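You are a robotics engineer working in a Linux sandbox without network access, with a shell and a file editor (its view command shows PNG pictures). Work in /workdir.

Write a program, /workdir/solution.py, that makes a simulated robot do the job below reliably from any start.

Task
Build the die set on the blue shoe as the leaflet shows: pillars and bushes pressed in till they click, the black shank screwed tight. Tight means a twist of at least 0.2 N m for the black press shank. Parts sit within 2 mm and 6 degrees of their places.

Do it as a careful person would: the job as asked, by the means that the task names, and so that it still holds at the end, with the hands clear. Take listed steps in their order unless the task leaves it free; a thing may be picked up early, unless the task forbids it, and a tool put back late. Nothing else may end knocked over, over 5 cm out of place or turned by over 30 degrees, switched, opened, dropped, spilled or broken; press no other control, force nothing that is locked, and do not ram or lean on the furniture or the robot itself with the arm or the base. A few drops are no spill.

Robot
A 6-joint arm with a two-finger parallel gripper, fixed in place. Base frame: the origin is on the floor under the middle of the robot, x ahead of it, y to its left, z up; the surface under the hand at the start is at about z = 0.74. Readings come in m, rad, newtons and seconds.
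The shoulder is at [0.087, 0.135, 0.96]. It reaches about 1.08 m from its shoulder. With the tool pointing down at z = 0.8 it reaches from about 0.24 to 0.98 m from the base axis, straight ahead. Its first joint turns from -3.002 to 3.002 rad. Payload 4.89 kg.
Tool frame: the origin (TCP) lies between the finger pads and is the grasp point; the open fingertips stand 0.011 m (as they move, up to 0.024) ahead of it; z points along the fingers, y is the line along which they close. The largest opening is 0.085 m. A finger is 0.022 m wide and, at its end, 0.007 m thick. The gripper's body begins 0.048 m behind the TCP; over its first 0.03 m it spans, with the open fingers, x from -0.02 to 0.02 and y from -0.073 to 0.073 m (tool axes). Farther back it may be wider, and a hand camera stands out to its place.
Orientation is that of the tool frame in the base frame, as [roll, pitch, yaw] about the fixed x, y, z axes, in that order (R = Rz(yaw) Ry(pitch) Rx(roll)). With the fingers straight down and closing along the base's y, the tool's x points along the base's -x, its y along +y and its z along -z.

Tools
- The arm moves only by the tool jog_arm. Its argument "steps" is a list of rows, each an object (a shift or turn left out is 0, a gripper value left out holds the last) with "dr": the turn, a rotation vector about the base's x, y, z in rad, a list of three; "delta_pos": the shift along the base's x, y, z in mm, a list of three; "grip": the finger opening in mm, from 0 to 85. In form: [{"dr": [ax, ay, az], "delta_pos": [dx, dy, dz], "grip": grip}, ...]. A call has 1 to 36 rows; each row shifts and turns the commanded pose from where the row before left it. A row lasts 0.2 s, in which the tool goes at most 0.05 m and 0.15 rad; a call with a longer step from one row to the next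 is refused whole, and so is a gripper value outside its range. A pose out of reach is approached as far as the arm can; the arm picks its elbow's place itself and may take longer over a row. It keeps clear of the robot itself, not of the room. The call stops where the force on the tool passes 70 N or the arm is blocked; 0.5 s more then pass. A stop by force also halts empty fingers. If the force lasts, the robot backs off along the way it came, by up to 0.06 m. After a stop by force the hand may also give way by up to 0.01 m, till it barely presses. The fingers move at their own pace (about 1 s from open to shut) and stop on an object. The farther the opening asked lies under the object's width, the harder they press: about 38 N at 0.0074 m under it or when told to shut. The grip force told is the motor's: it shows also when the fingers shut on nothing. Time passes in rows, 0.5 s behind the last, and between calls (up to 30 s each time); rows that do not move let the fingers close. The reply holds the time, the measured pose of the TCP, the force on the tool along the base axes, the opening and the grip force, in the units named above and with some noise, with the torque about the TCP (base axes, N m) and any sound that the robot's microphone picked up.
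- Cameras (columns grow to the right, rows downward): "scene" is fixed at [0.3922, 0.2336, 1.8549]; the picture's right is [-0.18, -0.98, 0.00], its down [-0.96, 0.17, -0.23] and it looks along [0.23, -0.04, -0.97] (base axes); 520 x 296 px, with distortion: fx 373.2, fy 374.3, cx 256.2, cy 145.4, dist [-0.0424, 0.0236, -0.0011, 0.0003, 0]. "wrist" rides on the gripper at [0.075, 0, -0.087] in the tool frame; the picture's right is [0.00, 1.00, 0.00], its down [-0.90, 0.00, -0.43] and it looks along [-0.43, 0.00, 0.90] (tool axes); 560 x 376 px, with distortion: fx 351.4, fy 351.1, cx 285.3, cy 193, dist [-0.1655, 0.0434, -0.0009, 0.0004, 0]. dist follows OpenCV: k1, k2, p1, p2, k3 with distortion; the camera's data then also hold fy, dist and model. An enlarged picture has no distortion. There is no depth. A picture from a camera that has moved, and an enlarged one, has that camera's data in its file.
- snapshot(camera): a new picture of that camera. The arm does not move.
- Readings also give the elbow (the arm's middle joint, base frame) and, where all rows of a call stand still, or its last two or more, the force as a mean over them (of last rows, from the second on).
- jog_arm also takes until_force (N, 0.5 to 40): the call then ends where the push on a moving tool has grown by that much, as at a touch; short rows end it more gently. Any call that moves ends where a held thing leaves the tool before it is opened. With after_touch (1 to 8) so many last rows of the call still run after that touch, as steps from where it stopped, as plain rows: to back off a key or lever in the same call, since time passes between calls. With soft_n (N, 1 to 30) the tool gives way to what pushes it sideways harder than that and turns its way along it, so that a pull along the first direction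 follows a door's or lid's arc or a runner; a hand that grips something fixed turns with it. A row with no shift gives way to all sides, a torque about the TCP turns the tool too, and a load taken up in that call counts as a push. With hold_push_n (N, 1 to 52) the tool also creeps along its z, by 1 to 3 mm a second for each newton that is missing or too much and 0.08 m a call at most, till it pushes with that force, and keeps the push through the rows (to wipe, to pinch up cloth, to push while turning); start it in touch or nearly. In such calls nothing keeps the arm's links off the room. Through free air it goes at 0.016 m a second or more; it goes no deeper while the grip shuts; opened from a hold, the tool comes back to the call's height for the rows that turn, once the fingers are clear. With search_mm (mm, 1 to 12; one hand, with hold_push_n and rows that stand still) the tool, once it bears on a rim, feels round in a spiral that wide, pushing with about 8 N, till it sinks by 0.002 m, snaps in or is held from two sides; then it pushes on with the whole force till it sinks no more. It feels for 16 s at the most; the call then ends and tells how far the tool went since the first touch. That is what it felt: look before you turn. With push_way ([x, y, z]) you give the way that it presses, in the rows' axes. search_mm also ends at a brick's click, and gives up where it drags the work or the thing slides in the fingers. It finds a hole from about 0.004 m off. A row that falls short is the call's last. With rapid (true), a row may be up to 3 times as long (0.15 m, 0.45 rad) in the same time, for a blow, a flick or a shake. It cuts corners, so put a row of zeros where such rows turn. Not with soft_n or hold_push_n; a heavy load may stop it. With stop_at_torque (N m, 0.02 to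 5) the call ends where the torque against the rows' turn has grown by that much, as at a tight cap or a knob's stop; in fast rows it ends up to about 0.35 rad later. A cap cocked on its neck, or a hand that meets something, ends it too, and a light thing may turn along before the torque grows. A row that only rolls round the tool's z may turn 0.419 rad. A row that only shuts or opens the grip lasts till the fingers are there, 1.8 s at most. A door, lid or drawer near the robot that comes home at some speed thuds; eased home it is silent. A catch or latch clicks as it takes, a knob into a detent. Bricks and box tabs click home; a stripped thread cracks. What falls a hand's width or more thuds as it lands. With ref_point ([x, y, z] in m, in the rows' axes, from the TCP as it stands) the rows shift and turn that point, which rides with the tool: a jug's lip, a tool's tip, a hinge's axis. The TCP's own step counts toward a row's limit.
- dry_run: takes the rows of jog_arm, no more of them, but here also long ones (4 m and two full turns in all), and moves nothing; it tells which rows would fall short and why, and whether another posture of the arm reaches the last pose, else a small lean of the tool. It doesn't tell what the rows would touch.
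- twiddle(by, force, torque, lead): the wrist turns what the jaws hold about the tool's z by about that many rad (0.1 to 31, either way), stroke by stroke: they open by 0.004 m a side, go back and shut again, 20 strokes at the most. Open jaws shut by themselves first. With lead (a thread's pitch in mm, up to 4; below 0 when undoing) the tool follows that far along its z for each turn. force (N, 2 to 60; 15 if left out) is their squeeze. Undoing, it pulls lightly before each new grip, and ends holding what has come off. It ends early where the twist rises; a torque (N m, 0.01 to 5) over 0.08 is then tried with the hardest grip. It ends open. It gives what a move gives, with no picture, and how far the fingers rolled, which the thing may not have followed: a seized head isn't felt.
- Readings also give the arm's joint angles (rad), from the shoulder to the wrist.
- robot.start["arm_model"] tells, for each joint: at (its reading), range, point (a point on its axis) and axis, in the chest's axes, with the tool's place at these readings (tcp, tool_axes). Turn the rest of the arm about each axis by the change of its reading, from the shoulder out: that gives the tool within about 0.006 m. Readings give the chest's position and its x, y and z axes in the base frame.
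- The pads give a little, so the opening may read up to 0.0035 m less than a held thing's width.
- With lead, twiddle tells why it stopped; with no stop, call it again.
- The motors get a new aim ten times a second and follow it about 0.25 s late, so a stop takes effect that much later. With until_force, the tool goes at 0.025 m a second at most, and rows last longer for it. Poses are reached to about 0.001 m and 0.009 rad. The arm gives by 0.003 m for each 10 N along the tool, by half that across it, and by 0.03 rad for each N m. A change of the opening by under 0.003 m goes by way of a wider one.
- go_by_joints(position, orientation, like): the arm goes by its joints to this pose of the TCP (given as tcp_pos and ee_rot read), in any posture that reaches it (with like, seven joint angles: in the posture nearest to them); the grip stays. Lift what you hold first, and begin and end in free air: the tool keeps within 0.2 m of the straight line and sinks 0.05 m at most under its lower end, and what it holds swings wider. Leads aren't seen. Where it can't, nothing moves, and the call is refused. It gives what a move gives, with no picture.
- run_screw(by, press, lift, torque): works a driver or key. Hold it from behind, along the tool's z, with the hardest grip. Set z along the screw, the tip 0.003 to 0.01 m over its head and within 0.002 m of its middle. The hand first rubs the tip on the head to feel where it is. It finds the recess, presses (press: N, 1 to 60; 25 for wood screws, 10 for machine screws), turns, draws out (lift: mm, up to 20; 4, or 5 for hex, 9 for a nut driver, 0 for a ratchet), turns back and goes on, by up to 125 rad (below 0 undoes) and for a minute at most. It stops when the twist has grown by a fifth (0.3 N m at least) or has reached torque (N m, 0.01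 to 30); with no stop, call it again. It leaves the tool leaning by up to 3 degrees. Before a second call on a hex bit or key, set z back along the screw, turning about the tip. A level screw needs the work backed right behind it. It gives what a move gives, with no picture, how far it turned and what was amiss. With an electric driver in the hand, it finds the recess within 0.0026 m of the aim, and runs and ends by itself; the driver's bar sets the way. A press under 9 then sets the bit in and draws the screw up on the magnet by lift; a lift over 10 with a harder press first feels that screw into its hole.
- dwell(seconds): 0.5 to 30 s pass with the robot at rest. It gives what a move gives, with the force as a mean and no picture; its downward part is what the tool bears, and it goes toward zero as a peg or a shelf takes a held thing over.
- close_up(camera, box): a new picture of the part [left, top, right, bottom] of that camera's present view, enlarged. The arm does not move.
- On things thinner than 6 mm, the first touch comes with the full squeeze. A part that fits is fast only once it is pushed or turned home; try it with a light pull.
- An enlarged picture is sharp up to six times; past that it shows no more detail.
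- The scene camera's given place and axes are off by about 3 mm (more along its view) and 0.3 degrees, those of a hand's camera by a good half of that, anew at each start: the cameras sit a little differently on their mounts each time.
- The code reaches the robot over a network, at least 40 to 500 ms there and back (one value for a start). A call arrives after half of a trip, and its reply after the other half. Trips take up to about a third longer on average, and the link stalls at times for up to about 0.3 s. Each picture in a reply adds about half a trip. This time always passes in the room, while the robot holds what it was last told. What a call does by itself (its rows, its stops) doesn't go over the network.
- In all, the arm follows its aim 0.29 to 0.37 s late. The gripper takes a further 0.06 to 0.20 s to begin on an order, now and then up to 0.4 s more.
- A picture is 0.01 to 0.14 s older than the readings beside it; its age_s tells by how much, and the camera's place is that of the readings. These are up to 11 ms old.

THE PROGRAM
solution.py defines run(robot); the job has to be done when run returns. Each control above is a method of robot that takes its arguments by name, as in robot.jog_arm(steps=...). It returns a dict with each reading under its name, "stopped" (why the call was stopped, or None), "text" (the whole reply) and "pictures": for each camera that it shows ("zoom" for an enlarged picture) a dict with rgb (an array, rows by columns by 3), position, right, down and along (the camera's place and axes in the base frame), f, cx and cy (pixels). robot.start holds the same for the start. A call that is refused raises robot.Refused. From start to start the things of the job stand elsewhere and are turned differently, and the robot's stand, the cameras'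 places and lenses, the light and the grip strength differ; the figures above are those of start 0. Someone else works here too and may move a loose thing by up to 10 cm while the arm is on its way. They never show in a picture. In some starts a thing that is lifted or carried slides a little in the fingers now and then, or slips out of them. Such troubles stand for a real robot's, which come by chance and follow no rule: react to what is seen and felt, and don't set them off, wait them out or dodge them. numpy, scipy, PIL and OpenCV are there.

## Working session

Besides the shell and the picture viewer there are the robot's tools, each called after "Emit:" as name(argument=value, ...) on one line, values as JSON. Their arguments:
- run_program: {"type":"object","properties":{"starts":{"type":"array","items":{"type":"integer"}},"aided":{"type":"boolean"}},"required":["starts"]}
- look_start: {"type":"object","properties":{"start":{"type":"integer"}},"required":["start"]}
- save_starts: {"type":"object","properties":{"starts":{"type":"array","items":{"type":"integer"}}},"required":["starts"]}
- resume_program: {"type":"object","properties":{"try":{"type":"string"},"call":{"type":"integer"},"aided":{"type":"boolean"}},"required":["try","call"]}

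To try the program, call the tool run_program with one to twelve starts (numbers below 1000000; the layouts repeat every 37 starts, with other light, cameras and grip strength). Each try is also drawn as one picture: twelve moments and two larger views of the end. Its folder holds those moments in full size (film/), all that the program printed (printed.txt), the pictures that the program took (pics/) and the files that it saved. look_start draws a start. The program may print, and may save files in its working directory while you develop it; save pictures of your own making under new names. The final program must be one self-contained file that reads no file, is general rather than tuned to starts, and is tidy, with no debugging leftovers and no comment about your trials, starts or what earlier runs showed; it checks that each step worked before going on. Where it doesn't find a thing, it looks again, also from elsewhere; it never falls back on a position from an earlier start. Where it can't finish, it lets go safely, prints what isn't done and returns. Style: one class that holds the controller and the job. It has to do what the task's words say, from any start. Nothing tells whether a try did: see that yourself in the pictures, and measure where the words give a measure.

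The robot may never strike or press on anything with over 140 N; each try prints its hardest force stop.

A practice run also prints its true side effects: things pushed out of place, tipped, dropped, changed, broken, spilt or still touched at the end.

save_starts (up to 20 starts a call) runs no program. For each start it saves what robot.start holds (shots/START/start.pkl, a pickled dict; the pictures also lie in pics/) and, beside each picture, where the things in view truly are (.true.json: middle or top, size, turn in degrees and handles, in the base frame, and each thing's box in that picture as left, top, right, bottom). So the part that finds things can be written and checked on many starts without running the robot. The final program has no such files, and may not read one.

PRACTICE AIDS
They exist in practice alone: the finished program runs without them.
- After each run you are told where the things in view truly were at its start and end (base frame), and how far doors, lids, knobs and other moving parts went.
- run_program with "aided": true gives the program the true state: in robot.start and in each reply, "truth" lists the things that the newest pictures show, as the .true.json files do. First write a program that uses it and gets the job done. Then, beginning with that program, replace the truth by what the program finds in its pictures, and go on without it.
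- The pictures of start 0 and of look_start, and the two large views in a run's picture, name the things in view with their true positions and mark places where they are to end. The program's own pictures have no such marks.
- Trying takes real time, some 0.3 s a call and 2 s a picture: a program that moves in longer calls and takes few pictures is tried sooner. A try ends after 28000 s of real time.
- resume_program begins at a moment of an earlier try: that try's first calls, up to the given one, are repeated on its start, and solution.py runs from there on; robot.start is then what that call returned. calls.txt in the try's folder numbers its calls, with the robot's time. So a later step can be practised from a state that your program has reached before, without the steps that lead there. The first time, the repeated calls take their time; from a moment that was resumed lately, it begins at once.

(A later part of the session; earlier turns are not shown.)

Emit:
run_program(starts=[38,39,40,41,43,44,46,47,48,51,53,56])

```text
start 38: the program ran to its end; ended at 1089 s after 673 calls; force stops 0; side effects: none; picture: runs/031_start38/film.png
truly, at the start (base frame, m): blue die shoe middle [0.863, -0.061, 0.751], turned 87.0 degrees; black die plate middle [0.779, 0.363, 0.747], turned -5.0 degrees; brass stripper plate middle [1.014, 0.055, 0.746], turned 34.0 degrees; aluminium top shoe middle [0.747, 0.008, 0.749], turned 97.0 degrees; round die insert middle [0.82, -0.3, 0.747], turned 124.0 degrees; green die spring middle [0.964, 0.346, 0.765], turned 83.0 degrees; headed punch middle [0.972, -0.198, 0.765], turned -101.0 degrees; round die insert middle [0.802, -0.18, 0.747], turned -16.0 degrees; green die spring middle [0.732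, 0.171, 0.765], turned -130.0 degrees; headed punch middle [0.834, -0.215, 0.765], turned 45.0 degrees; guide pillar middle [0.885, 0.245, 0.806], turned -85.0 degrees; guide pillar middle [0.889, 0.199, 0.806], turned -85.0 degrees; bronze guide bush middle [0.917, -0.489, 0.753], turned -155.0 degrees; bronze guide bush middle [0.676, -0.288, 0.753], turned 178.0 degrees; black press shank middle [0.977, -0.076, 0.766], turned -25.0 degrees; short beech block middle [0.917, -0.295, 0.754], turned -90.0 degrees
truly, at the end (base frame, m): blue die shoe middle [0.863, -0.061, 0.751], turned 87.0 degrees; black die plate middle [0.864, -0.061, 0.769], turned -93.0 degrees; brass stripper plate middle [0.864, -0.061, 0.782], turned 87.0 degrees; aluminium top shoe middle [0.863, -0.061, 0.821], turned 87.0 degrees; green die spring middle [0.866, 0.004, 0.787], turned 111.0 degrees; green die spring middle [0.86, -0.128, 0.787], turned -132.0 degrees; guide pillar middle [0.866, 0.005, 0.8], turned -87.0 degrees; guide pillar middle [0.86, -0.127, 0.8], turned -57.0 degrees; bronze guide bush middle [0.866, 0.005, 0.827], turned -158.0 degrees; bronze guide bush middle [0.86, -0.127, 0.827], turned 162.0 degrees; black press shank middle [0.863, -0.061, 0.847], turned 74.0 degrees; short beech block middle [0.917, -0.295, 0.754], turned -90.0 degrees
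The die set is built.

start 39: the program ran to its end; ended at 1470 s after 819 calls; force stops 0; side effects: none; picture: runs/031_start39/film.png
truly, at the start (base frame, m): blue die shoe middle [0.653, -0.056, 0.751], turned -9.0 degrees; steel dowel middle [0.79, 0.141, 0.772], turned -106.0 degrees; steel dowel middle [0.778, 0.099, 0.772], turned -106.0 degrees; black die plate middle [0.945, 0.04, 0.747], turned -133.0 degrees; brass stripper plate middle [1.008, 0.318, 0.746], turned 40.0 degrees; aluminium top shoe middle [0.674, -0.27, 0.749], turned -130.0 degrees; round die insert middle [0.922, -0.436, 0.747], turned -48.0 degrees; green die spring middle [0.718, 0.41, 0.765], turned 123.0 degrees; headed punch middle [0.934, -0.341, 0.765], turned -94.0 degrees; round die insert middle [0.661, -0.162, 0.747], turned 160.0 degrees; green die spring middle [0.62, 0.306, 0.765], turned 163.0 degrees; headed punch middle [0.799, -0.017, 0.765], turned 167.0 degrees; guide pillar middle [0.815, 0.23, 0.806], turned -106.0 degrees; guide pillar middle [0.802, 0.186, 0.806], turned -106.0 degrees; bronze guide bush middle [0.661, -0.393, 0.753], turned 173.0 degrees; bronze guide bush middle [0.812, -0.502, 0.753], turned -173.0 degrees
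truly, at the end (base frame, m): blue die shoe middle [0.653, -0.056, 0.751], turned -9.0 degrees; black die plate middle [0.653, -0.056, 0.769], turned 171.0 degrees; brass stripper plate middle [0.653, -0.056, 0.782], turned -9.0 degrees; aluminium top shoe middle [0.653, -0.056, 0.821], turned 171.0 degrees; green die spring middle [0.588, -0.045, 0.787], turned 108.0 degrees; green die spring middle [0.718, -0.067, 0.787], turned 169.0 degrees; guide pillar middle [0.588, -0.046, 0.8], turned -100.0 degrees; guide pillar middle [0.718, -0.066, 0.8], turned -100.0 degrees; bronze guide bush middle [0.588, -0.045, 0.827], turned 116.0 degrees; bronze guide bush middle [0.718, -0.067, 0.827], turned 133.0 degrees; black press shank middle [0.653, -0.056, 0.847], turned 145.0 degrees; drilled beech block middle [0.795, 0.165, 0.754], turned -106.0 degrees
Setback: the insert has been moved.
Setback: the insert is not where it was seen.
Setback: the stripper has slipped out of the fingers.
Setback: the spring has slipped out of the fingers.
The die set is built.

start 40: the program ran to its end; ended at 1170 s after 777 calls; force stops 0; side effects: none; picture: runs/031_start40/film.png
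truly, at the start (base frame, m): blue die shoe middle [0.665, 0.127, 0.751], turned 179.0 degrees; black die plate middle [0.828, 0.503, 0.747], turned -97.0 degrees; brass stripper plate middle [0.716, 0.513, 0.746], turned -96.0 degrees; aluminium top shoe middle [0.659, 0.01, 0.749], turned 166.0 degrees; round die insert middle [0.779, -0.29, 0.747], turned -4.0 degrees; green die spring middle [0.653, 0.28, 0.765], turned 43.0 degrees; headed punch middle [0.734, 0.221, 0.765], turned 56.0 degrees; round die insert middle [0.592, -0.079, 0.747], turned -138.0 degrees; green die spring middle [0.564, 0.336, 0.765], turned -60.0 degrees; headed punch middle [0.781, 0.031, 0.765], turned 84.0 degrees; guide pillar middle [0.916, 0.268, 0.806], turned -96.0 degrees; guide pillar middle [0.911, 0.222, 0.806], turned -96.0 degrees; bronze guide bush middle [0.874, -0.003, 0.753], turned 37.0 degrees; bronze guide bush middle [0.975, -0.099, 0.753], turned -75.0 degrees; black press shank middle [0.847, -0.106, 0.758], turned 85.0 degrees; short beech block middle [0.743, -0.146, 0.754], turned -106.0 degrees
truly, at the end (base frame, m): blue die shoe middle [0.664, 0.127, 0.751], turned 179.0 degrees; steel dowel middle [0.63, 0.113, 0.772], turned 82.0 degrees; black die plate middle [0.664, 0.126, 0.769], turned 179.0 degrees; brass stripper plate middle [0.664, 0.126, 0.782], turned 179.0 degrees; aluminium top shoe middle [0.664, 0.127, 0.821], turned 179.0 degrees; green die spring middle [0.598, 0.127, 0.787], turned 41.0 degrees; headed punch middle [0.65, 0.127, 0.804], turned -7.0 degrees; green die spring middle [0.73, 0.125, 0.787], turned -61.0 degrees; headed punch middle [0.678, 0.126, 0.804], turned 76.0 degrees; guide pillar middle [0.598, 0.128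, 0.8], turned -96.0 degrees; guide pillar middle [0.73, 0.125, 0.8], turned -97.0 degrees; bronze guide bush middle [0.73, 0.125, 0.827], turned 51.0 degrees; bronze guide bush middle [0.598, 0.128, 0.827], turned -17.0 degrees; black press shank middle [0.664, 0.127, 0.847], turned 39.0 degrees; short beech block middle [0.743, -0.146, 0.754], turned -106.0 degrees; inner ring middle [0.727, -0.485, 0.756], turned -90.0 degrees
The die set is built.

start 41: the program ran to its end; ended at 955 s after 657 calls; force stops 0; side effects: none; picture: runs/031_start41/film.png
truly, at the start (base frame, m): blue die shoe middle [0.616, -0.081, 0.751], turned 177.0 degrees; steel dowel middle [0.811, 0.156, 0.772], turned -91.0 degrees; steel dowel middle [0.81, 0.112, 0.772], turned -91.0 degrees; black die plate middle [0.525, 0.198, 0.747], turned -27.0 degrees; brass stripper plate middle [0.646, 0.182, 0.746], turned -126.0 degrees; aluminium top shoe middle [0.621, -0.329, 0.749], turned 99.0 degrees; round die insert middle [0.795, -0.427, 0.747], turned 77.0 degrees; green die spring middle [0.623, 0.083, 0.765], turned 139.0 degrees; headed punch middle [0.737, -0.435, 0.765], turned -167.0 degrees; round die insert middle [0.726, -0.238, 0.747], turned -132.0 degrees; green die spring middle [0.801, 0.351, 0.765], turned -119.0 degrees; headed punch middle [0.963, 0.006, 0.765], turned -80.0 degrees; guide pillar middle [0.813, 0.248, 0.806], turned -91.0 degrees; guide pillar middle [0.812, 0.202, 0.806], turned -91.0 degrees; bronze guide bush middle [1.004, -0.392, 0.753], turned 155.0 degrees; bronze guide bush middle [0.654, -0.519, 0.753], turned 32.0 degrees
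truly, at the end (base frame, m): blue die shoe middle [0.616, -0.081, 0.751], turned 176.0 degrees; steel dowel middle [0.651, -0.069, 0.772], turned 175.0 degrees; black die plate middle [0.616, -0.081, 0.769], turned -3.0 degrees; brass stripper plate middle [0.616, -0.08, 0.782], turned 176.0 degrees; aluminium top shoe middle [0.616, -0.081, 0.821], turned 176.0 degrees; green die spring middle [0.682, -0.085, 0.787], turned -45.0 degrees; green die spring middle [0.55, -0.077, 0.787], turned -122.0 degrees; guide pillar middle [0.55, -0.077, 0.8], turned -95.0 degrees; guide pillar middle [0.682, -0.085, 0.8], turned -95.0 degrees; bronze guide bush middle [0.55, -0.077, 0.827], turned -133.0 degrees; bronze guide bush middle [0.682, -0.086, 0.827], turned 103.0 degrees; black press shank middle [0.616, -0.081, 0.847], turned -113.0 degrees; drilled beech block middle [0.811, 0.18, 0.754], turned -91.0 degrees
The die set is built.

start 43: the program ran to its end; ended at 944 s after 656 calls; force stops 0; side effects: none; picture: runs/031_start43/film.png
truly, at the start (base frame, m): blue die shoe middle [0.582, 0.063, 0.751], turned -21.0 degrees; black die plate middle [0.69, 0.251, 0.747], turned 97.0 degrees; brass stripper plate middle [0.661, -0.227, 0.746], turned 80.0 degrees; aluminium top shoe middle [0.793, -0.442, 0.749], turned -176.0 degrees; round die insert middle [0.539, -0.51, 0.747], turned 157.0 degrees; green die spring middle [0.779, 0.364, 0.765], turned 22.0 degrees; round die insert middle [0.663, -0.14, 0.747], turned -70.0 degrees; green die spring middle [0.721, 0.402, 0.765], turned 77.0 degrees; headed punch middle [0.58, -0.329, 0.765], turned -78.0 degrees; guide pillar middle [0.809, 0.224, 0.806], turned -74.0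 degrees; guide pillar middle [0.821, 0.18, 0.806], turned -74.0 degrees; bronze guide bush middle [0.788, -0.527, 0.753], turned -133.0 degrees; bronze guide bush middle [0.515, -0.255, 0.753], turned -178.0 degrees; black press shank middle [0.738, -0.076, 0.766], turned 79.0 degrees; inner ring middle [0.677, -0.635, 0.756], turned -90.0 degrees
truly, at the end (base frame, m): blue die shoe middle [0.582, 0.063, 0.751], turned -21.0 degrees; black die plate middle [0.582, 0.064, 0.769], turned -21.0 degrees; brass stripper plate middle [0.582, 0.064, 0.782], turned -20.0 degrees; aluminium top shoe middle [0.582, 0.064, 0.821], turned -21.0 degrees; guide pillar middle [0.644, 0.04, 0.8], turned -80.0 degrees; bronze guide bush middle [0.52, 0.087, 0.828], turned 44.0 degrees; bronze guide bush middle [0.643, 0.04, 0.827], turned 13.0 degrees; black press shank middle [0.582, 0.064, 0.847], turned 83.0 degrees; inner ring middle [0.677, -0.635, 0.756], turned -90.0 degrees
The die set is built.

start 44: the program ran to its end; ended at 1333 s after 831 calls; force stops 0; side effects: none; picture: runs/031_start44/film.png
truly, at the start (base frame, m): blue die shoe middle [0.744, 0.039, 0.751], turned -88.0 degrees; black die plate middle [0.885, -0.04, 0.747], turned -17.0 degrees; brass stripper plate middle [0.603, 0.105, 0.746], turned 130.0 degrees; aluminium top shoe middle [0.702, -0.162, 0.749], turned 100.0 degrees; round die insert middle [0.815, -0.322, 0.747], turned -169.0 degrees; green die spring middle [0.887, 0.242, 0.765], turned 81.0 degrees; headed punch middle [0.939, -0.115, 0.765], turned 7.0 degrees; round die insert middle [0.75, -0.468, 0.747], turned 61.0 degrees; green die spring middle [0.836, 0.533, 0.765], turned 63.0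 degrees; headed punch middle [0.828, -0.378, 0.765], turned -83.0 degrees; guide pillar middle [0.764, 0.344, 0.806], turned -76.0 degrees; guide pillar middle [0.776, 0.299, 0.806], turned -76.0 degrees; bronze guide bush middle [0.958, -0.379, 0.753], turned -113.0 degrees; bronze guide bush middle [0.913, -0.162, 0.753], turned 97.0 degrees; black press shank middle [0.767, -0.444, 0.765], turned -173.0 degrees; inner ring middle [0.727, -0.535, 0.756], turned -90.0 degrees
truly, at the end (base frame, m): blue die shoe middle [0.744, 0.039, 0.751], turned -88.0 degrees; black die plate middle [0.744, 0.039, 0.769], turned -89.0 degrees; brass stripper plate middle [0.743, 0.04, 0.782], turned 91.0 degrees; aluminium top shoe middle [0.744, 0.039, 0.821], turned 91.0 degrees; green die spring middle [0.745, -0.026, 0.787], turned 84.0 degrees; green die spring middle [0.742, 0.105, 0.787], turned 107.0 degrees; guide pillar middle [0.742, 0.105, 0.8], turned -73.0 degrees; guide pillar middle [0.746, -0.027, 0.8], turned -119.0 degrees; bronze guide bush middle [0.742, 0.105, 0.827], turned -51.0 degrees; bronze guide bush middle [0.745, -0.027, 0.827], turned 68.0 degrees; black press shank middle [0.744, 0.039, 0.847], turned -118.0 degrees; inner ring middle [0.727, -0.535, 0.756], turned -90.0 degrees
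Setback: the insert is not where it was seen.
Setback: the stripper has been moved.
Setback: the stripper is not where it was seen.
Setback: the stripper has slipped out of the fingers.
Setback: the punch has slipped out of the fingers.
Setback: the shank is not where it was seen.
The die set is built.

start 46: the program ran to its end; ended at 851 s after 618 calls; force stops 0; side effects: none; picture: runs/031_start46/film.png
truly, at the start (base frame, m): blue die shoe middle [0.666, 0.106, 0.751], turned -9.0 degrees; steel dowel middle [0.69, 0.298, 0.772], turned -108.0 degrees; black die plate middle [0.865, 0.223, 0.747], turned -116.0 degrees; brass stripper plate middle [0.524, 0.487, 0.746], turned -76.0 degrees; aluminium top shoe middle [0.667, -0.146, 0.749], turned -105.0 degrees; round die insert middle [0.737, -0.027, 0.747], turned 135.0 degrees; green die spring middle [0.819, 0.5, 0.765], turned 28.0 degrees; headed punch middle [0.896, 0.034, 0.765], turned -37.0 degrees; round die insert middle [0.848, -0.049, 0.747], turned -106.0 degrees; green die spring middle [0.645, 0.53, 0.765], turned -83.0 degrees; headed punch middle [0.692, -0.311, 0.765], turned -58.0 degrees; guide pillar middle [0.733, 0.427, 0.806], turned -108.0 degrees; guide pillar middle [0.718, 0.384, 0.806], turned -108.0 degrees; bronze guide bush middle [0.607, -0.023, 0.753], turned -172.0 degrees; bronze guide bush middle [0.502, -0.242, 0.753], turned -172.0 degrees; black press shank middle [0.793, -0.031, 0.766], turned -163.0 degrees
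truly, at the end (base frame, m): blue die shoe middle [0.666, 0.106, 0.751], turned -9.0 degrees; black die plate middle [0.666, 0.106, 0.769], turned -9.0 degrees; brass stripper plate middle [0.665, 0.106, 0.782], turned 171.0 degrees; aluminium top shoe middle [0.666, 0.106, 0.821], turned -9.0 degrees; green die spring middle [0.6, 0.116, 0.787], turned 34.0 degrees; green die spring middle [0.731, 0.095, 0.787], turned -152.0 degrees; guide pillar middle [0.601, 0.116, 0.8], turned -102.0 degrees; guide pillar middle [0.731, 0.095, 0.8], turned -103.0 degrees; bronze guide bush middle [0.601, 0.116, 0.827], turned -76.0 degrees; bronze guide bush middle [0.731, 0.095, 0.827], turned -77.0 degrees; black press shank middle [0.666, 0.106, 0.847], turned 93.0 degrees; drilled beech block middle [0.711, 0.363, 0.754], turned -108.0 degrees
The die set is built.

start 47: the program ran to its end; ended at 1074 s after 635 calls; force stops 0; side effects: none; picture: runs/031_start47/film.png
truly, at the start (base frame, m): blue die shoe middle [0.659, 0.037, 0.751], turned 112.0 degrees; steel dowel middle [0.845, 0.21, 0.772], turned -122.0 degrees; steel dowel middle [0.821, 0.173, 0.772], turned -122.0 degrees; black die plate middle [0.683, 0.47, 0.747], turned -20.0 degrees; brass stripper plate middle [0.55, 0.253, 0.746], turned 100.0 degrees; aluminium top shoe middle [0.667, -0.179, 0.749], turned -14.0 degrees; round die insert middle [0.614, -0.274, 0.747], turned -29.0 degrees; green die spring middle [0.707, 0.35, 0.765], turned -47.0 degrees; headed punch middle [0.93, 0.031, 0.765], turned 2.0 degrees; round die insert middle [0.764, -0.37, 0.747], turned -115.0 degrees; green die spring middle [0.689, 0.286, 0.765], turned -97.0 degrees;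 headed punch middle [0.812, -0.545, 0.765], turned -25.0 degrees; guide pillar middle [0.894, 0.288, 0.806], turned -122.0 degrees; guide pillar middle [0.869, 0.249, 0.806], turned -122.0 degrees; bronze guide bush middle [0.759, -0.512, 0.753], turned -99.0 degrees; bronze guide bush middle [0.952, -0.225, 0.753], turned 5.0 degrees
truly, at the end (base frame, m): blue die shoe middle [0.66, 0.037, 0.751], turned 112.0 degrees; black die plate middle [0.661, 0.037, 0.769], turned -68.0 degrees; brass stripper plate middle [0.66, 0.037, 0.782], turned 112.0 degrees; aluminium top shoe middle [0.66, 0.037, 0.821], turned -68.0 degrees; green die spring middle [0.636, 0.098, 0.787], turned -55.0 degrees; green die spring middle [0.685, -0.025, 0.787], turned -90.0 degrees; guide pillar middle [0.635, 0.098, 0.8], turned -115.0 degrees; guide pillar middle [0.685, -0.024, 0.8], turned -115.0 degrees; bronze guide bush middle [0.684, -0.024, 0.827], turned -121.0 degrees; bronze guide bush middle [0.635, 0.098, 0.827], turned -47.0 degrees; black press shank middle [0.66, 0.037, 0.847], turned 109.0 degrees
Setback: the bush stopped 7 mm above its seat.
The die set is built.

start 48: the program ran to its end; ended at 1285 s after 722 calls; force stops 0; side effects: none; picture: runs/031_start48/film.png
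truly, at the start (base frame, m): blue die shoe middle [0.676, -0.055, 0.751], turned -58.0 degrees; steel dowel middle [0.732, 0.136, 0.772], turned -93.0 degrees; steel dowel middle [0.73, 0.092, 0.772], turned -93.0 degrees; black die plate middle [0.869, -0.064, 0.747], turned 117.0 degrees; brass stripper plate middle [0.851, 0.171, 0.746], turned 89.0 degrees; aluminium top shoe middle [0.637, -0.243, 0.749], turned -3.0 degrees; round die insert middle [0.501, -0.455, 0.747], turned 31.0 degrees; green die spring middle [0.95, 0.138, 0.765], turned 24.0 degrees; headed punch middle [0.824, -0.327, 0.765], turned 156.0 degrees; round die insert middle [0.747, -0.569, 0.747], turned -124.0 degrees; green die spring middle [0.628, 0.175, 0.765], turned -97.0 degrees; headed punch middle [0.856, -0.168, 0.765], turned 76.0 degrees; guide pillar middle [0.738, 0.227, 0.806], turned -93.0 degrees; guide pillar middle [0.735, 0.182, 0.806], turned -93.0 degrees; bronze guide bush middle [0.667, -0.372, 0.753], turned 7.0 degrees; bronze guide bush middle [0.704, -0.424, 0.753], turned 36.0 degrees
truly, at the end (base frame, m): blue die shoe middle [0.676, -0.055, 0.751], turned -58.0 degrees; steel dowel middle [0.646, -0.033, 0.772], turned -92.0 degrees; black die plate middle [0.676, -0.054, 0.769], turned 122.0 degrees; brass stripper plate middle [0.676, -0.054, 0.782], turned 122.0 degrees; aluminium top shoe middle [0.676, -0.055, 0.821], turned -59.0 degrees; green die spring middle [0.642, 0.002, 0.787], turned 27.0 degrees; green die spring middle [0.711, -0.11, 0.787], turned -95.0 degrees; guide pillar middle [0.641, 0.001, 0.8], turned -92.0 degrees; guide pillar middle [0.711, -0.111, 0.8], turned -92.0 degrees; bronze guide bush middle [0.711, -0.111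, 0.827], turned -6.0 degrees; bronze guide bush middle [0.642, 0.001, 0.827], turned -38.0 degrees; black press shank middle [0.676, -0.055, 0.847], turned 175.0 degrees; short beech block middle [0.767, -0.295, 0.754], turned -90.0 degrees
Setback: the shank has slipped out of the fingers.
The die set is built.

start 51: the program ran to its end; ended at 1073 s after 665 calls; force stops 0; side effects: none; picture: runs/031_start51/film.png
truly, at the start (base frame, m): blue die shoe middle [0.683, -0.081, 0.751], turned 163.0 degrees; steel dowel middle [0.847, 0.098, 0.772], turned -94.0 degrees; steel dowel middle [0.844, 0.054, 0.772], turned -94.0 degrees; black die plate middle [0.894, -0.176, 0.747], turned -126.0 degrees; brass stripper plate middle [0.991, 0.132, 0.746], turned 4.0 degrees; aluminium top shoe middle [0.62, -0.323, 0.749], turned -76.0 degrees; round die insert middle [0.813, -0.23, 0.747], turned 31.0 degrees; green die spring middle [0.742, 0.356, 0.765], turned -122.0 degrees; headed punch middle [0.836, -0.084, 0.765], turned -70.0 degrees; round die insert middle [0.845, -0.513, 0.747], turned -128.0 degrees; green die spring middle [0.916, 0.278, 0.765], turned -138.0 degrees; headed punch middle [0.695, -0.278, 0.765], turned -122.0 degrees; guide pillar middle [0.854, 0.19, 0.806], turned -94.0 degrees; guide pillar middle [0.851, 0.144, 0.806], turned -94.0 degrees; bronze guide bush middle [0.781, -0.375, 0.753], turned -44.0 degrees; bronze guide bush middle [0.743, -0.495, 0.753], turned -42.0 degrees
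truly, at the end (base frame, m): blue die shoe middle [0.683, -0.081, 0.751], turned 163.0 degrees; steel dowel middle [0.72, -0.077, 0.772], turned 130.0 degrees; black die plate middle [0.683, -0.081, 0.769], turned -17.0 degrees; brass stripper plate middle [0.683, -0.08, 0.782], turned -17.0 degrees; aluminium top shoe middle [0.683, -0.081, 0.821], turned -17.0 degrees; green die spring middle [0.747, -0.1, 0.787], turned -124.0 degrees; green die spring middle [0.621, -0.062, 0.787], turned -139.0 degrees; guide pillar middle [0.62, -0.062, 0.8], turned -96.0 degrees; guide pillar middle [0.747, -0.1, 0.8], turned -97.0 degrees; bronze guide bush middle [0.746, -0.1, 0.827], turned 14.0 degrees; bronze guide bush middle [0.62, -0.062, 0.827], turned 18.0 degrees; black press shank middle [0.683, -0.081, 0.847], turned -46.0 degrees; drilled beech block middle [0.849, 0.122, 0.754], turned -94.0 degrees
Setback: the insert cannot be seated as it lies in the fingers.
The die set is built.

start 53: the program ran to its end; ended at 1090 s after 669 calls; force stops 0; side effects: none; picture: runs/031_start53/film.png
truly, at the start (base frame, m): blue die shoe middle [0.684, 0.045, 0.751], turned 35.0 degrees; steel dowel middle [0.9, 0.251, 0.772], turned -89.0 degrees; steel dowel middle [0.901, 0.207, 0.772], turned -89.0 degrees; black die plate middle [0.654, 0.194, 0.747], turned 5.0 degrees; brass stripper plate middle [0.897, 0.09, 0.746], turned 87.0 degrees; aluminium top shoe middle [0.659, -0.156, 0.749], turned 24.0 degrees; round die insert middle [0.563, -0.277, 0.747], turned -81.0 degrees; green die spring middle [0.789, 0.402, 0.765], turned -172.0 degrees; headed punch middle [0.821, 0.046, 0.765], turned 125.0 degrees; round die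 insert middle [0.743, -0.362, 0.747], turned 167.0 degrees; green die spring middle [0.938, 0.479, 0.765], turned 12.0 degrees; headed punch middle [0.93, -0.017, 0.765], turned 32.0 degrees; guide pillar middle [0.899, 0.343, 0.806], turned -89.0 degrees; guide pillar middle [0.899, 0.297, 0.806], turned -89.0 degrees; bronze guide bush middle [0.769, -0.321, 0.753], turned 173.0 degrees; bronze guide bush middle [0.619, -0.426, 0.753], turned -94.0 degrees
truly, at the end (base frame, m): blue die shoe middle [0.684, 0.045, 0.751], turned 35.0 degrees; steel dowel middle [0.704, 0.076, 0.772], turned -88.0 degrees; black die plate middle [0.685, 0.045, 0.769], turned 36.0 degrees; brass stripper plate middle [0.684, 0.045, 0.782], turned 35.0 degrees; aluminium top shoe middle [0.684, 0.045, 0.821], turned 35.0 degrees; green die spring middle [0.631, 0.007, 0.787], turned -167.0 degrees; green die spring middle [0.739, 0.083, 0.787], turned -174.0 degrees; guide pillar middle [0.738, 0.083, 0.8], turned -54.0 degrees; guide pillar middle [0.631, 0.007, 0.8], turned -84.0 degrees; bronze guide bush middle [0.738, 0.083, 0.827], turned -139.0 degrees; bronze guide bush middle [0.63, 0.007, 0.827], turned -74.0 degrees; black press shank middle [0.684, 0.045, 0.847], turned 38.0 degrees
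Setback: the bush does not sit in its place.
The die set is built.

start 56: the program ran to its end; ended at 961 s after 684 calls; force stops 0; side effects: none; picture: runs/031_start56/film.png
truly, at the start (base frame, m): blue die shoe middle [0.651, -0.024, 0.751], turned 59.0 degrees; black die plate middle [0.725, 0.183, 0.747], turned 71.0 degrees; brass stripper plate middle [0.598, 0.247, 0.746], turned 37.0 degrees; aluminium top shoe middle [0.738, -0.289, 0.749], turned -91.0 degrees; round die insert middle [0.726, -0.58, 0.747], turned -158.0 degrees; green die spring middle [0.801, 0.06, 0.765], turned -121.0 degrees; headed punch middle [0.88, -0.36, 0.765], turned 107.0 degrees; green die spring middle [0.568, 0.337, 0.765], turned -133.0 degrees; headed punch middle [0.923, -0.529, 0.765], turned 73.0 degrees; guide pillar middle [0.924, 0.137, 0.806], turned -82.0 degrees; guide pillar middle [0.931, 0.092, 0.806], turned -82.0 degrees; bronze guide bush middle [0.733, -0.464, 0.753], turned -116.0 degrees; bronze guide bush middle [0.528, -0.399, 0.753], turned 102.0 degrees; black press shank middle [0.659, -0.337, 0.766], turned 38.0 degrees
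truly, at the end (base frame, m): blue die shoe middle [0.651, -0.024, 0.751], turned 59.0 degrees; black die plate middle [0.651, -0.025, 0.769], turned 59.0 degrees; brass stripper plate middle [0.651, -0.025, 0.782], turned 59.0 degrees; aluminium top shoe middle [0.651, -0.024, 0.821], turned -122.0 degrees; green die spring middle [0.617, -0.081, 0.787], turned -134.0 degrees; guide pillar middle [0.685, 0.032, 0.8], turned -84.0 degrees; bronze guide bush middle [0.685, 0.032, 0.827], turned -142.0 degrees; bronze guide bush middle [0.616, -0.081, 0.827], turned 26.0 degrees; black press shank middle [0.651, -0.024, 0.847], turned -55.0 degrees
Setback: the bush has been moved.
Setback: the bush is not where it was seen.
The die set is built.
```

```bash
cd /workdir; ./ev 031 170
```

```text
== runs/031_start38
  70.2 c25 MISSING ['stripper', 'bush', 'punch'] 
 102.1 c35 examine stripper [1016.4   53.5] rest 0.65 [1013.9   54.3  746. ] 0.00 d007 d008
 118.5 c43 examine bush [ 923.3 -490.2] rest 0.63 [ 916.7 -489.1  753.2] 0.00 d009 d010
 134.1 c52 examine punch [ 972.  -197.7] rest 0.57 [ 972.4 -198.   765. ] 0.00 d011 d012
 607.0 c87 SLID bush [-0.  -1.2 11.7] 0.09 0.69 d061
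 658.9 c89 SLID bush [ -0.1  -0.6 -35.8] 0.30 0.68 d066
 859.4 c102 grasp shank 4.10 [  -1.5   23.8 -100. ] 39.00 
 874.8 c107 expect shank 0.43 610 d084
 884.9 c108 travel 3 4.52 
 896.2 c108 set down [ 780.7 -240.1  740.1] [-0.2 -0.1 -1.4] [0.01, -0.02, 0.01] open 24.7 19.10 stopped in row 7: TOUCH 
1057.1 c111 twist 1.21 [ 1.  4.  4.  6.  7.  4.  5.  4.  3.  3.  7. -1.  3.  8.  4. 18. 29. 23.
1081.8 c111 twist 0.40 [12. 13. 18. 21. 27. 26. 30. 36. 33. 36. 43. 39. 38. 48. 51.] [-1.2  0.4  2.7] 0 
== runs/031_start39
 268.1 c35 SLID dowel [ 0.   1.2 -0.1] 0.08 0.71 d022
 357.8 c37 expect insert 0.01 244 d030
 357.8 c37 SETBACK the insert has been moved 
 365.1 c38 SETBACK the insert is not where it was seen 
 372.5 c39 examine insert [ 661.2 -162.3] rest 0.01 [ 647.3 -166.6  748. ] 90.00 
 372.5 c40 examine insert [ 661.2 -162.3] lean -0.03 [ 683.  -185.   750.6] 66.28 
 576.5 c53 hindered [905.9 190.6 848.6] [-0.5  0.5 -1.6] [0.01, 0.04, -0.02] open 0.3 23.80 stopped in row 9: the held thing left the tool; the commanded pose is now the 
 576.5 c53 SETBACK the stripper has slipped out of the fingers 
 583.6 c55 examine stripper [906.  191.1] rest -0.00 [903.7 169.1 785. ] 90.00 
 583.6 c77 examine stripper [906.  191.1] lean -0.02 [882.  173.5 762.4] 23.79 
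 799.7 c92 set down [720.5 379.9 743.1] [-0.5 -0.7  0.2] [-0.01, -0.01, 0.03] open 31.7 37.30 stopped in row 3: TOUCH 
 827.9 c93 set down [720.5 380.  743. ] [ 0.  -1.1 -0.2] [0.02, 0.0, -0.06] open 32.0 37.70 stopped in row 3: TOUCH 
 853.5 c95 set down [719.7 379.8 743.1] [-0.6 -1.  -0.8] [0.0, 0.0, 0.03] open 32.1 37.90 stopped in row 4: TOUCH 
 871.8 c96 SETBACK the spring has slipped out of the fingers 
 877.6 c97 examine spring [719.8 379.7] rest 0.59 [715.6 380.7 764. ] 0.00 d059 d060
1290.3 c115 SLID shank [-0.6  3.1 21.9] 0.27 0.58 d089
1447.1 c116 twist 1.20 [ 4.  0.  5.  5.  0.  2.  2.  3.  4.  7.  2.  4.  2.  5. 28. 29. 29. 29.
1461.4 c116 twist 0.09 [90. 93.] [0.5 2.2 2.8] 0 
== runs/031_start40
  68.2 c25 MISSING ['shank'] 
  98.4 c34 examine shank [ 848.2 -106.5] rest 0.56 [ 846.7 -105.9  758.8] 104.50 d007 d008
 657.2 c69 HEARD heard: pop 
 831.3 c78 grasp shank 11.85 [   7.2   13.8 1600. ] 39.00 
 855.7 c80 set down [819.9  12.1 765.4] [-0.4 -0.7 -1.6] [0.0, 0.0, 0.04] open 24.6 37.70 stopped in row 7: TOUCH 
 882.0 c83 set down [831.1   1.2 741.5] [ 0.3 -0.4  0.9] [-0.01, -0.05, 0.01] open 24.8 37.30 stopped in row 8: TOUCH 
 915.8 c95 set down [842.5   0.7 739.8] [ 0.4  0.  -1.5] [0.04, 0.02, -0.02] open 24.6 37.50 stopped in row 7: TOUCH 
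1078.5 c97 twist 1.20 [ 3.  3.  4.  1.  2.  2.  1.  2.  4.  4.  2.  4.  4.  5.  5.  2. 34. 31.] [-0.4  0.1 -2.4] 0 
1091.3 c97 HEARD heard: pop, pop 
1092.3 c97 twist 0.08 [72. 75.] [0.2 0.8 0.7] 1 
== runs/031_start41
  64.1 c26 MISSING ['punch'] 
  94.0 c32 examine punch [962.8   6.2] rest 0.61 [962.7   6.  765. ] 0.00 d007 d008
 369.9 c53 SLID stripper [ 0.1  3.4 -4.1] 0.14 0.64 d042
 526.9 c63 grasp bush 1.52 [  -7.    23.6 -500. ] 43.00 
 752.2 c75 grasp shank 4.25 [  3.   23.8 200. ] 39.00 
 776.4 c78 set down [ 704.2 -459.8  739.9] [ 1.3 -0.1 -1.9] [-0.01, -0.01, -0.01] open 24.8 34.50 stopped in row 9: TOUCH 
 936.9 c81 twist 1.20 [ 2.  1.  4.  5. -1.  6.  3.  5.  4.  3.  7.  1.  2.  2.  6.  3. 36. 36.] [ 3.6 -1.5  2.3] 0 
 947.9 c81 twist 0.08 [53. 60.] [-0.1  0.5 -0.5] 0 
== runs/031_start43
 456.9 c50 SLID spring [ -0.1   0.2 -44.4] 0.30 0.57 d046
 499.1 c52 HEARD heard: pop 
 725.4 c62 SLID punch [-0.4  1.5 -3.5] 0.39 0.64 d075
 914.0 c66 twist 1.21 [ 3.  2.  4.  3.  5.  4.  2.  3.  1.  4.  0.  4.  3.  3. 26. 29. 30. 21.
 936.4 c66 twist 0.30 [13. 20. 18. 23. 21. 25. 28. 35. 35. 37. 44. 41. 41.] [-0.3 -0.8 -0.7] 0 
== runs/031_start44
  66.5 c24 MISSING ['insert', 'spring', 'bush', 'bush', 'punch', 'shank'] 
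  90.4 c26 examine insert [ 814.2 -320.1] rest 0.49 [ 815.1 -322.   747. ] 0.00 d007 d008
  90.4 c28 examine insert [ 814.2 -320.1] lean 0.51 [ 815.1 -321.7  746.4] 1.26 d009 d010
 103.0 c34 examine spring [ 762.2 -451.6] rest 0.19 [ 773.  -443.7  755.9] 90.00 
 103.0 c39 examine spring [ 762.2 -451.6] lean 0.25 [ 758.9 -448.1  763.9] 15.43 
 113.8 c40 examine spring [ 962.5 -376.7] rest 0.16 [ 985.7 -389.1  755.9] 90.00 
 113.8 c44 examine spring [ 962.5 -376.7] lean 0.20 [ 960.4 -379.   769.4] 35.17 
 124.0 c45 examine spring [ 709.1 -231.7] rest 0.06 [ 710.1 -232.8  755.9] 90.00 
 124.0 c52 examine spring [ 709.1 -231.7] lean 0.08 [ 704.2 -250.1  778.8] 74.07 
 141.7 c56 examine bush [ 962.5 -376.7] rest 0.67 [ 957.7 -378.7  753.2] 0.00 d011 d012
 153.3 c64 examine bush [ 762.2 -451.6] rest 0.16 [ 770.  -442.3  753.5] 78.00 
 153.3 c70 examine bush [ 762.2 -451.6] lean 0.16 [ 766.  -445.2  757. ] 30.87 
 170.3 c72 examine bush [ 912.3 -161.4] rest 0.62 [ 913.1 -162.1  753.2] 0.00 d013 d014
 184.2 c80 examine punch [ 762.2 -451.6] rest 0.19 [ 757.5 -452.3  745.4] 87.00 
 184.2 c85 examine punch [ 762.2 -451.6] lean 0.28 [ 746.3 -466.4  770.4] 165.91 
 197.6 c86 examine punch [1037.1   16.2] rest 0.20 [1046.5   -0.3  745.4] 87.00 
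 197.6 c92 examine punch [1037.1   16.2] lean 0.21 [1040.3   -4.3  757. ] 59.80 
 213.0 c93 examine punch [ 724.4 -737.7] rest 0.23 [ 709.7 -750.7  745.4] 87.00 
 213.0 c97 examine punch [ 724.4 -737.7] lean 0.25 [ 709.9 -736.9  757.6] 126.41 
 229.9 c105 examine shank [ 762.2 -451.6] rest 0.46 [ 766.7 -443.7  765.5] 28.00 d015 d016
 229.9 c114 examine shank [ 762.2 -451.6] lean 0.55 [ 766.8 -443.6  765.2] 26.35 d017 d018
 280.8 c123 MISSING ['spring'] 
 293.9 c125 travel 3 4.78 
 297.3 c126 examine spring [835.1 533.9] rest 0.40 [835.8 533.9 764. ] 0.00 d019 d020
 297.3 c130 examine spring [835.1 533.9] lean 0.51 [835.4 532.5 766. ] 1.02 d021 d022
 516.0 c148 grasp insert 13.08 [  7.   24.2 700. ] 30.00 
 526.1 c149 SETBACK the insert is not where it was seen 
 535.9 c150 examine insert [ 813.5 -732.7] rest 0.18 [ 810.9 -732.6  747. ] 0.00 
 535.9 c151 examine insert [ 813.5 -732.7] lean 0.18 [ 813.4 -734.4  744.8] 19.34 
 645.4 c165 expect stripper 0.01 392 d057
 645.4 c165 SETBACK the stripper has been moved 
 650.7 c165 SETBACK the stripper is not where it was seen 
 656.0 c167 examine stripper [603.2 104.3] rest 0.04 [613.4 129.  765. ] 90.00 
 656.0 c183 examine stripper [603.2 104.3] lean -0.01 [617.3 128.6 750.3] 165.55 
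 732.3 c192 SETBACK the stripper has slipped out of the fingers 
 737.5 c194 examine stripper [606.  185.6] rest 0.66 [605.2 185.2 746. ] 0.00 d062 d063
 844.0 c203 SLID spring [ -1.1   1.  -27.5] 0.37 0.53 d078
1053.4 c214 SETBACK the punch has slipped out of the fingers 
1057.6 c215 examine punch [ 939.3 -114.2] rest 0.57 [ 941.8 -117.1  765. ] 0.00 d099 d100
1108.5 c218 SETBACK the shank is not where it was seen 
1113.8 c220 examine shank [ 770.7 -445.7] rest 0.43 [ 764.2 -460.8  765.5] 28.00 d107 d108
1113.8 c231 examine shank [ 770.7 -445.7] lean 0.52 [ 764.  -460.9  765. ] 25.83 d109 d110
1152.2 c239 set down [ 739.9 -399.5  739.9] [ 0.2 -0.7 -2.1] [0.05, 0.02, 0.0] open 24.9 29.60 stopped in row 8: TOUCH 
1303.2 c242 twist 1.23 [-5.  3.  1.  4.  4.  6.  2.  4.  2.  4. -2. -6. 19.  3.  5.  7.  7. 10.
1324.0 c242 twist 0.35 [12. 14. 26. 28. 23. 32. 33. 34. 38. 41. 34. 45. 44.] [0.6 0.2 0.2] 0 
== runs/031_start46
 820.5 c69 twist 1.24 [ 3.  2.  6.  5.  6.  2.  3.  2.  5.  4.  6.  0.  3.  3.  7. 32. 28.  8.
 843.6 c69 twist 0.34 [ 7. 23. 22. 22. 26. 24. 29. 37. 40. 35. 39. 39. 45. 47. 46.] [-0.6 -0.3  0.3] 0 
== runs/031_start47
 224.8 c32 searched [685.6   9.5 747.7] [-0.5  0.9  6.6] [-0.09, -0.15, 0.03] open 10.1 24.10 the tool went since the first touch: [-0.0003, 0.0, -0.002] 
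 272.0 c37 grasp die 2.14 [  1.6  21.7 100. ] 64.00 
 276.8 c38 travel 3 5.52 
 341.7 c41 SLID insert [ 0.1 -1.  -0.2] 0.19 0.71 d033
 596.2 c55 SLID bush [ -0.1  -1.4 103.5] 0.06 0.77 d054
 596.2 c55 SETBACK the bush stopped 7 mm above its seat 
1040.7 c72 twist 1.21 [ 0.  0.  8. 10.  3. -1.  6.  3.  5.  6.  6. 14. 15. 19. 21.  6.  3.  4.
1065.4 c72 twist 0.38 [ 6.  8. 22. 25. 30. 32. 33. 37. 24. 35. 38. 48. 47. 47.] [ 2.8 -2.5  0.5] 0 
== runs/031_start48
  82.5 c26 MISSING ['insert'] 
 109.0 c28 examine insert [933.5 164. ] rest 0 [0. 0. 7.] 0.00 
 109.0 c29 examine insert [933.5 164. ] lean 0 [0. 0. 7.] 0.00 
 123.8 c30 examine insert [348.5  51.5] rest 0.05 [340.6  72.3 748. ] 90.00 
 123.8 c32 examine insert [348.5  51.5] lean 0.01 [338.1  71.9 747.6] 80.66 
 134.7 c33 examine insert [ 500.8 -456.4] rest 0.62 [ 501.7 -456.3  747. ] 0.00 d007 d008
 600.2 c59 set down [821.3   0.4 743. ] [-0.4 -0.3  0.5] [-0.04, -0.01, 0.02] open 31.8 25.10 stopped in row 4: TOUCH 
 639.6 c61 SLID spring [ -0.2  -0.4 -48.9] 0.35 0.52 d054
 980.9 c75 hindered [ 652.9 -324.5  836.7] [ 0.1 -1.4 -2.4] [0.22, 0.01, -0.03] open 0.1 20.30 stopped in row 9: the held thing left the tool; the commanded pose is now t
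 980.9 c75 SETBACK the shank has slipped out of the fingers 
 987.1 c77 examine shank [ 652.9 -324.4] rest 0.01 [ 676.  -344.9  758.8] 104.50 
 987.1 c86 examine shank [ 652.9 -324.4] lean -0.03 [ 674.7 -343.9  768.8] 163.25 
1043.9 c92 MISSING ['shank'] 
1060.4 c100 examine shank [ 637.2 -515.2] rest 0.47 [ 633.9 -506.9  765.5] 28.00 d081 d082
1060.4 c110 examine shank [ 637.2 -515.2] lean 0.59 [ 634.4 -507.5  765.2] 24.97 d083 d084
1246.0 c116 twist 1.26 [ 6.  3.  5.  6.  2.  3.  5.  4.  5.  8.  6. 12.  5.  4.  4.  6.  8.  4.] [ 0.6  2.5 -0.2] 0 
1276.3 c116 twist 0.33 [15. 18. 23. 22. 24. 23. 28. 29. 32. 31. 36. 40. 47. 42. 50.] [-0.8  0.  -0.6] 0 
== runs/031_start51
 367.7 c41 SLID insert [ 0.4 -2.2 -3. ] 0.04 0.73 d035
 367.7 c41 SETBACK the insert cannot be seated as it lies in the fingers 
 381.3 c42 SLID insert [ 0.6 -2.  -3.9] 0.10 0.71 d036
 387.6 c42 set down [719.8  39.9 739.9] [ 0.8 -0.6  0.3] [0.02, 0.0, 0.02] open 15.4 29.90 stopped in row 7: TOUCH 
 782.8 c61 searched [671.9 -77.2 791.6] [-0.4  0.1  6. ] [0.01, 0.0, 0.01] open 12.5 30.10 the tool went since the first touch: [0.0008, 0.0001, -0.0292] stopped in row 8
 782.8 c61 SLID punch [ 0.2 -0.1 51.4] 0.43 0.63 d072
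 853.8 c67 grasp shank 4.98 [  5.8  23.8 400. ] 39.00 
 880.2 c69 set down [ 700.6 -480.1  740.2] [ 0.1  0.8 -2. ] [0.04, -0.01, -0.02] open 24.3 29.60 stopped in row 6: TOUCH 
1042.4 c72 twist 1.23 [ 1.  3.  7.  7.  4.  1.  4.  2.  1.  2.  2. 11. 16.  5.  5.  7. 30.  5.
1065.1 c72 twist 0.30 [11. 24. 21. 21. 26. 29. 34. 35. 39. 36. 46. 43. 45.] [-0.3 -0.6  3.2] 0 
== runs/031_start53
  73.5 c25 MISSING ['spring'] 
 101.2 c29 examine spring [938.1 481.1] rest 0.39 [938.7 480.8 764. ] 0.00 d007 d008
 101.2 c33 examine spring [938.1 481.1] lean 0.52 [938.5 480.  765.4] 0.94 d009 d010
 663.6 c66 SETBACK the bush does not sit in its place 
1058.5 c77 twist 1.24 [ 2.  4.  4. -1.  1.  5.  1.  1.  1.  5.  5.  9. 18. 21. 18. 18. -1.  5.
1082.8 c77 twist 0.29 [17. 17. 20. 23. 26. 32. 31. 35. 34. 37. 41. 43. 48.] [-0.4 -0.7  2.8] 0 
== runs/031_start56
 330.3 c43 searched [658.2 -12.2 770.8] [-0.8  1.7  8.1] [0.02, -0.04, 0.0] open 15.7 27.70 the tool went since the first touch: [-0.001, -0.0004, -0.0026] stopped in row
 508.8 c56 expect bush 0.01 462 d054
 508.8 c56 SETBACK the bush has been moved 
 513.9 c56 SETBACK the bush is not where it was seen 
 518.8 c58 examine bush [ 733.1 -464.5] rest 0.01 [ 744.4 -458.1  753.5] 78.00 
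 518.8 c63 examine bush [ 733.1 -464.5] lean -0.03 [ 740.6 -486.9  756.4] 106.37 
 719.0 c76 grasp punch 1.56 [  7.   24.1 500. ] 27.00 
 754.2 c79 searched [658.5 -11.2 792.9] [0.2 0.5 6.2] [0.03, -0.01, 0.05] open 13.1 27.90 the tool went since the first touch: [-0.0001, 0.0029, -0.0279] stopped in row 8
 754.2 c79 SLID punch [ 0.2 -1.5 -9.3] 0.23 0.52 d073
 932.6 c82 twist 1.22 [ 2.  2.  1.  4.  6.  3.  4.  1. -1.  5. -1.  5. 16. 22. 15. 17. 23. 19.
 952.9 c82 twist 0.33 [10. 17. 23. 21. 24. 25. 23. 32. 31. 39. 42. 41. 42.] [-0.5  0.9  0.2] 0 
```

```bash
cd /workdir && for s in 38 39 40 41 43 44 46 47 48 51 53 56; do echo "== $s"; grep HEARD runs/031_start$s/log.txt | awk '{$2="";$3="";print}' | cut -c1-70 | tr '\n' ';'; echo; done
```

```text
== 38
166.7   heard: snap;205.2   heard: snap;618.3   heard: snap;671.0   heard: snap;
== 39
137.1   heard: snap;185.5   heard: snap;985.5   heard: snap;1043.2   heard: snap;
== 40
129.0   heard: snap;163.5   heard: snap;548.4   heard: snap;590.8   heard: snap;657.2   heard: pop;694.2   heard: snap;1091.3   heard: pop, pop;1108.9   heard: snap;1126.2   heard: snap;
== 41
124.3   heard: snap;155.9   heard: snap;519.7   heard: snap;572.0   heard: snap;
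== 43
106.9   heard: snap;141.7   heard: snap;499.1   heard: pop;510.6   heard: snap;591.4   heard: snap;
== 44
329.2   heard: snap;363.8   heard: snap;876.0   heard: snap;919.3   heard: snap;
== 46
105.1   heard: snap;136.2   heard: snap;478.7   heard: snap;513.3   heard: snap;
== 47
126.3   heard: snap;164.5   heard: snap;625.6   heard: snap;677.9   heard: snap;
== 48
178.0   heard: snap;221.1   heard: snap;719.3   heard: snap;775.0   heard: snap;
== 51
122.9   heard: snap;161.1   heard: snap;610.6   heard: snap;663.4   heard: snap;
== 53
148.1   heard: snap;188.2   heard: snap;603.0   heard: snap;652.3   heard: snap;
== 56
107.8   heard: snap;140.0   heard: snap;496.8   heard: snap;596.5   heard: snap;
```

```bash
cd /workdir && ./lg 031_start43 210 | awk '$1>470 && $1<680'; echo; ./lg 031_start53 210 | awk '$1>625 && $1<740'
```

```text
 473.8 c50 measure bush [ 0.1 -0.2 -0.   0. ] 0.67 d048
 482.1 c51 gripped [ 514.8 -255.   779.1] [-0.1 -0.1  0.1] [0.01, 0.03, -0.03] open 28.9 39.00 
 482.1 c51 measure bush [-0.1 -0.1 -0.   0. ] 0.72 d049
 482.1 c51 ref [-0.3  0.3 -6.4] 0.72 0.72 hold [ 0.6 23.   3. ] 
 487.3 c51 measure top [ 0.1  0.   0.  -3.7] 0.67 d050
 494.0 c52 slot bush [ 727.1 -446.8  741.8] short 1.75 
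 494.0 c52 above [ 727.4 -447.   760.5] [-0.2  0.7 -0.5] [0.0, 0.04, -0.01] open 28.9 39.20 
 498.0 c52 pushed [ 727.1 -447.3  742.6] [-3.2  2.7 11.8] [0.2, -0.04, 0.05] open 28.9 38.90 
 499.1 c52 HEARD heard: pop 
 510.6 c52 HEARD heard: snap 
 515.2 c52 pressed -0.3 [ 726.8 -447.6  792. ] [-3.4  3.  16.5] [0.13, 0.09, 0.05] open 19.6 2.80 
 518.0 c52 seated bush [-0.1 -0.2  0.1 -0.  -0.2  0.5] 0.68 d051
 519.7 c52 measure top [-0.1 -0.  -0.   1.2] 0.70 d052
 530.7 c52 pressed -0.2 [ 726.6 -447.8  792.1] [-4.1  1.1 16.6] [0.08, 0.11, 0.06] open 19.2 2.10 
 533.3 c52 seated bush [ 0.  -0.3 -0.2 -0.   0.   0.5] 0.68 d053
 537.3 c53 measure shoe [ 0.2 -0.6  0.  -0.4] 0.63 d054
 548.6 c53 pressed 0.1 [643.9  41.5 880.1] [-3.7  0.6 16.9] [-0.03, 0.14, 0.0] open 5.0 0.40 
 551.2 c53 seated pillar [ 0.1 -0.4  0.9  0.   0.8  2.8] 0.70 d055
 552.8 c54 measure shoe [ 0.2 -0.8  0.   0.2] 0.64 d056
 564.1 c54 pressed 0.1 [520.2  87.7 880.1] [-3.2 -0.1 16.7] [0.0, 0.09, -0.02] open 5.0 0.50 
 566.6 c54 seated pillar [ 0.2 -0.4  0.8  0.   1.7  2.9] 0.71 d057
 571.6 c54 measure bush [ 0.4  0.1 -0.   0. ] 0.67 d058
 578.8 c55 gripped [ 788.8 -526.   779.9] [-0.  -0.1 -0.1] [0.0, -0.01, -0.01] open 29.0 38.60 
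 578.8 c55 measure bush [ 0.3 -0.  -0.   0. ] 0.72 d059
 578.8 c55 ref [-0.3  0.3 -4.3] 0.72 0.73 hold [ 1.8 23.7 98.2] 
 583.1 c55 measure top [-0.3 -0.2  0.  -2. ] 0.72 d060
 587.4 c56 slot bush [ 858.3 -437.1  741.8] short 1.93 
 587.4 c56 above [ 858.3 -437.1  760.2] [-0.7  0.  -0.9] [-0.01, 0.05, 0.01] open 29.0 38.20 
 591.4 c56 HEARD heard: snap 
 591.4 c56 pushed [ 858.8 -437.   742.5] [-3.1  1.9 12.1] [0.16, 0.08, 0.03] open 29.0 38.90 heard: snap 
 597.1 c56 seated bush [ 0.4  0.2  1.   0.   0.6 -0.7] 0.67 d061
 600.3 c56 measure top [ 0.7  0.2 -0.   1.4] 0.79 d062
 608.9 c56 gripped [ 792.6 -441.5  763.6] [-0.  -0.2  0.3] [0.09, 0.21, -0.1] open 50.1 38.50 
 608.9 c56 measure top [-0.4  0.6  0.  -2.1] 0.63 d063
 608.9 c57 ref [ 0.4 -0.6  8.5] 0.63 0.68 hold [ 0.2 20.8  1. ] 
 615.9 c57 measure shoe [ 0.  -0.2 -0.   1.2] 0.64 d064
 618.1 c57 expect shoe 0.00 0 d065
 622.6 c57 slot top [581.8  64.6 812. ] short 0.00 
 622.6 c57 above [582.   64.9 859. ] [ 0.3 -0.5 -4.8] [-0.01, -0.01, -0.01] open 50.1 38.30 
 629.2 c57   ease [582.   64.9 857. ] [ 0.1  0.5 -0.2] -0.02 0 
 632.6 c57   ease [582.3  65.2 855.4] [-0.   0.6 -0.4] -0.02 0 
 637.6 c57   ease [582.3  65.3 853.9] [-0.3  0.4 -0.4] 0.00 0 
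 644.4 c57   ease [582.   64.2 851.7] [-0.3  0.5 -0.2] -0.01 0 
 647.8 c57   ease [581.8  64.2 851.2] [ 0.1 -0.1  0.7] -0.02 0 
 649.5 c57   ease [582.2  64.3 850.5] [-0.8 -2.2  2. ] -0.05 0 
 651.2 c57   ease [582.2  64.3 850.5] [-0.7 -2.2  1.6] -0.04 0 
 652.9 c57   ease [581.9  64.2 850.3] [ 1.8 -1.2  0.8] -0.07 0 
 660.0 c57 pushed [582.3  63.6 811.5] [-1.6  0.2  3.8] [-0.02, 0.05, -0.02] open 50.1 38.40 
 665.3 c58 seated top [-0.1 -0.3 -0.4 -4.3 -0.6  0.5] 0.81 d066
 668.8 c58 measure punch [ 0.2  0.2 -0.   0. ] 0.69 d067
 676.5 c58 gripped [ 580.4 -328.1  802. ] [0.2 0.2 0.2] [-0.03, -0.01, 0.03] open 12.7 39.00 
 676.5 c59 measure punch [-0.1  0.7  0.  -0. ] 0.37 d068
 676.5 c59 ref [ 0.3 -0.1 -9.1] 0.37 0.39 hold [ 0.  23.9  0.8] 
 678.5 c59 hold punch [-0.   0.   2.2] 0.45 0.45 d069

 628.8 c65 measure top [ 0.6  0.9  0.  -4.7] 0.70 d059
 634.8 c65 slot bush [ 719.9 -127.5  741.8] short 1.52 
 634.8 c65 above [ 720.  -127.4  760.2] [ 0.2  0.2 -0.8] [-0.02, 0.01, 0.05] open 28.9 26.40 
 638.8 c65 pushed [ 721.5 -127.7  742.1] [-3.1  0.4  8.7] [0.0, 0.2, -0.02] open 28.9 26.60 
 652.3 c66 HEARD heard: snap 
 657.3 c66 pressed -0.2 [ 720.7 -128.8  792.1] [-2.6  0.1 16.5] [0.08, 0.15, 0.01] open 19.8 1.20 
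 660.3 c66 seated bush [ 1.1 -0.1 -1.6 -0.   1.2  0.2] 0.20 d060
 663.6 c66 seated bush [ 0.1  0.4  2.9  0.   0.4 -0.6] 0.13 d061
 663.6 c66 SETBACK the bush does not sit in its place 
 666.9 c66 seated bush [ 1.2  0.5 -0.1 -0.   1.6 -0.9] 0.25 d062
 669.7 c66 seated bush [ 1.9  0.7  0.1 -0.   3.6 -0.4] 0.72 d063
 682.3 c66 pressed -0.3 [ 719.6 -127.4  792. ] [-4.4  1.2 16.2] [-0.01, 0.09, -0.02] open 19.5 1.10 
 695.9 c66 pressed -0.3 [ 718.6 -128.3  792. ] [-11.4   1.9  36.6] [0.37, 0.23, 0.08] open 20.8 3.90 
 698.5 c67 seated bush [ 2.1  0.5  0.5  0.   3.6 -0.1] 0.65 d064
 700.6 c67 measure top [2.2 0.4 0.  1.5] 0.74 d065
 710.1 c67 gripped [ 661.9 -153.4  763.7] [-0.3  0.1  0.3] [-0.1, 0.09, -0.04] open 49.9 27.30 
 710.1 c67 measure top [-0.1  0.4  0.  -0.8] 0.62 d066
 710.1 c67 ref [ 0.  -0.3 -2.2] 0.62 0.63 hold [ 0.5 20.5  0.5] 
 716.0 c68 measure shoe [ 0.1  0.4 -0.  -2.2] 0.57 d067
 718.6 c68 expect shoe 0.00 0 d068
 725.4 c68 slot top [684.5  45.2 812. ] short 0.00 
 725.4 c68 above [684.5  45.2 858.8] [ 0.1  0.6 -4.5] [0.01, 0.01, 0.0] open 49.9 26.40 
```

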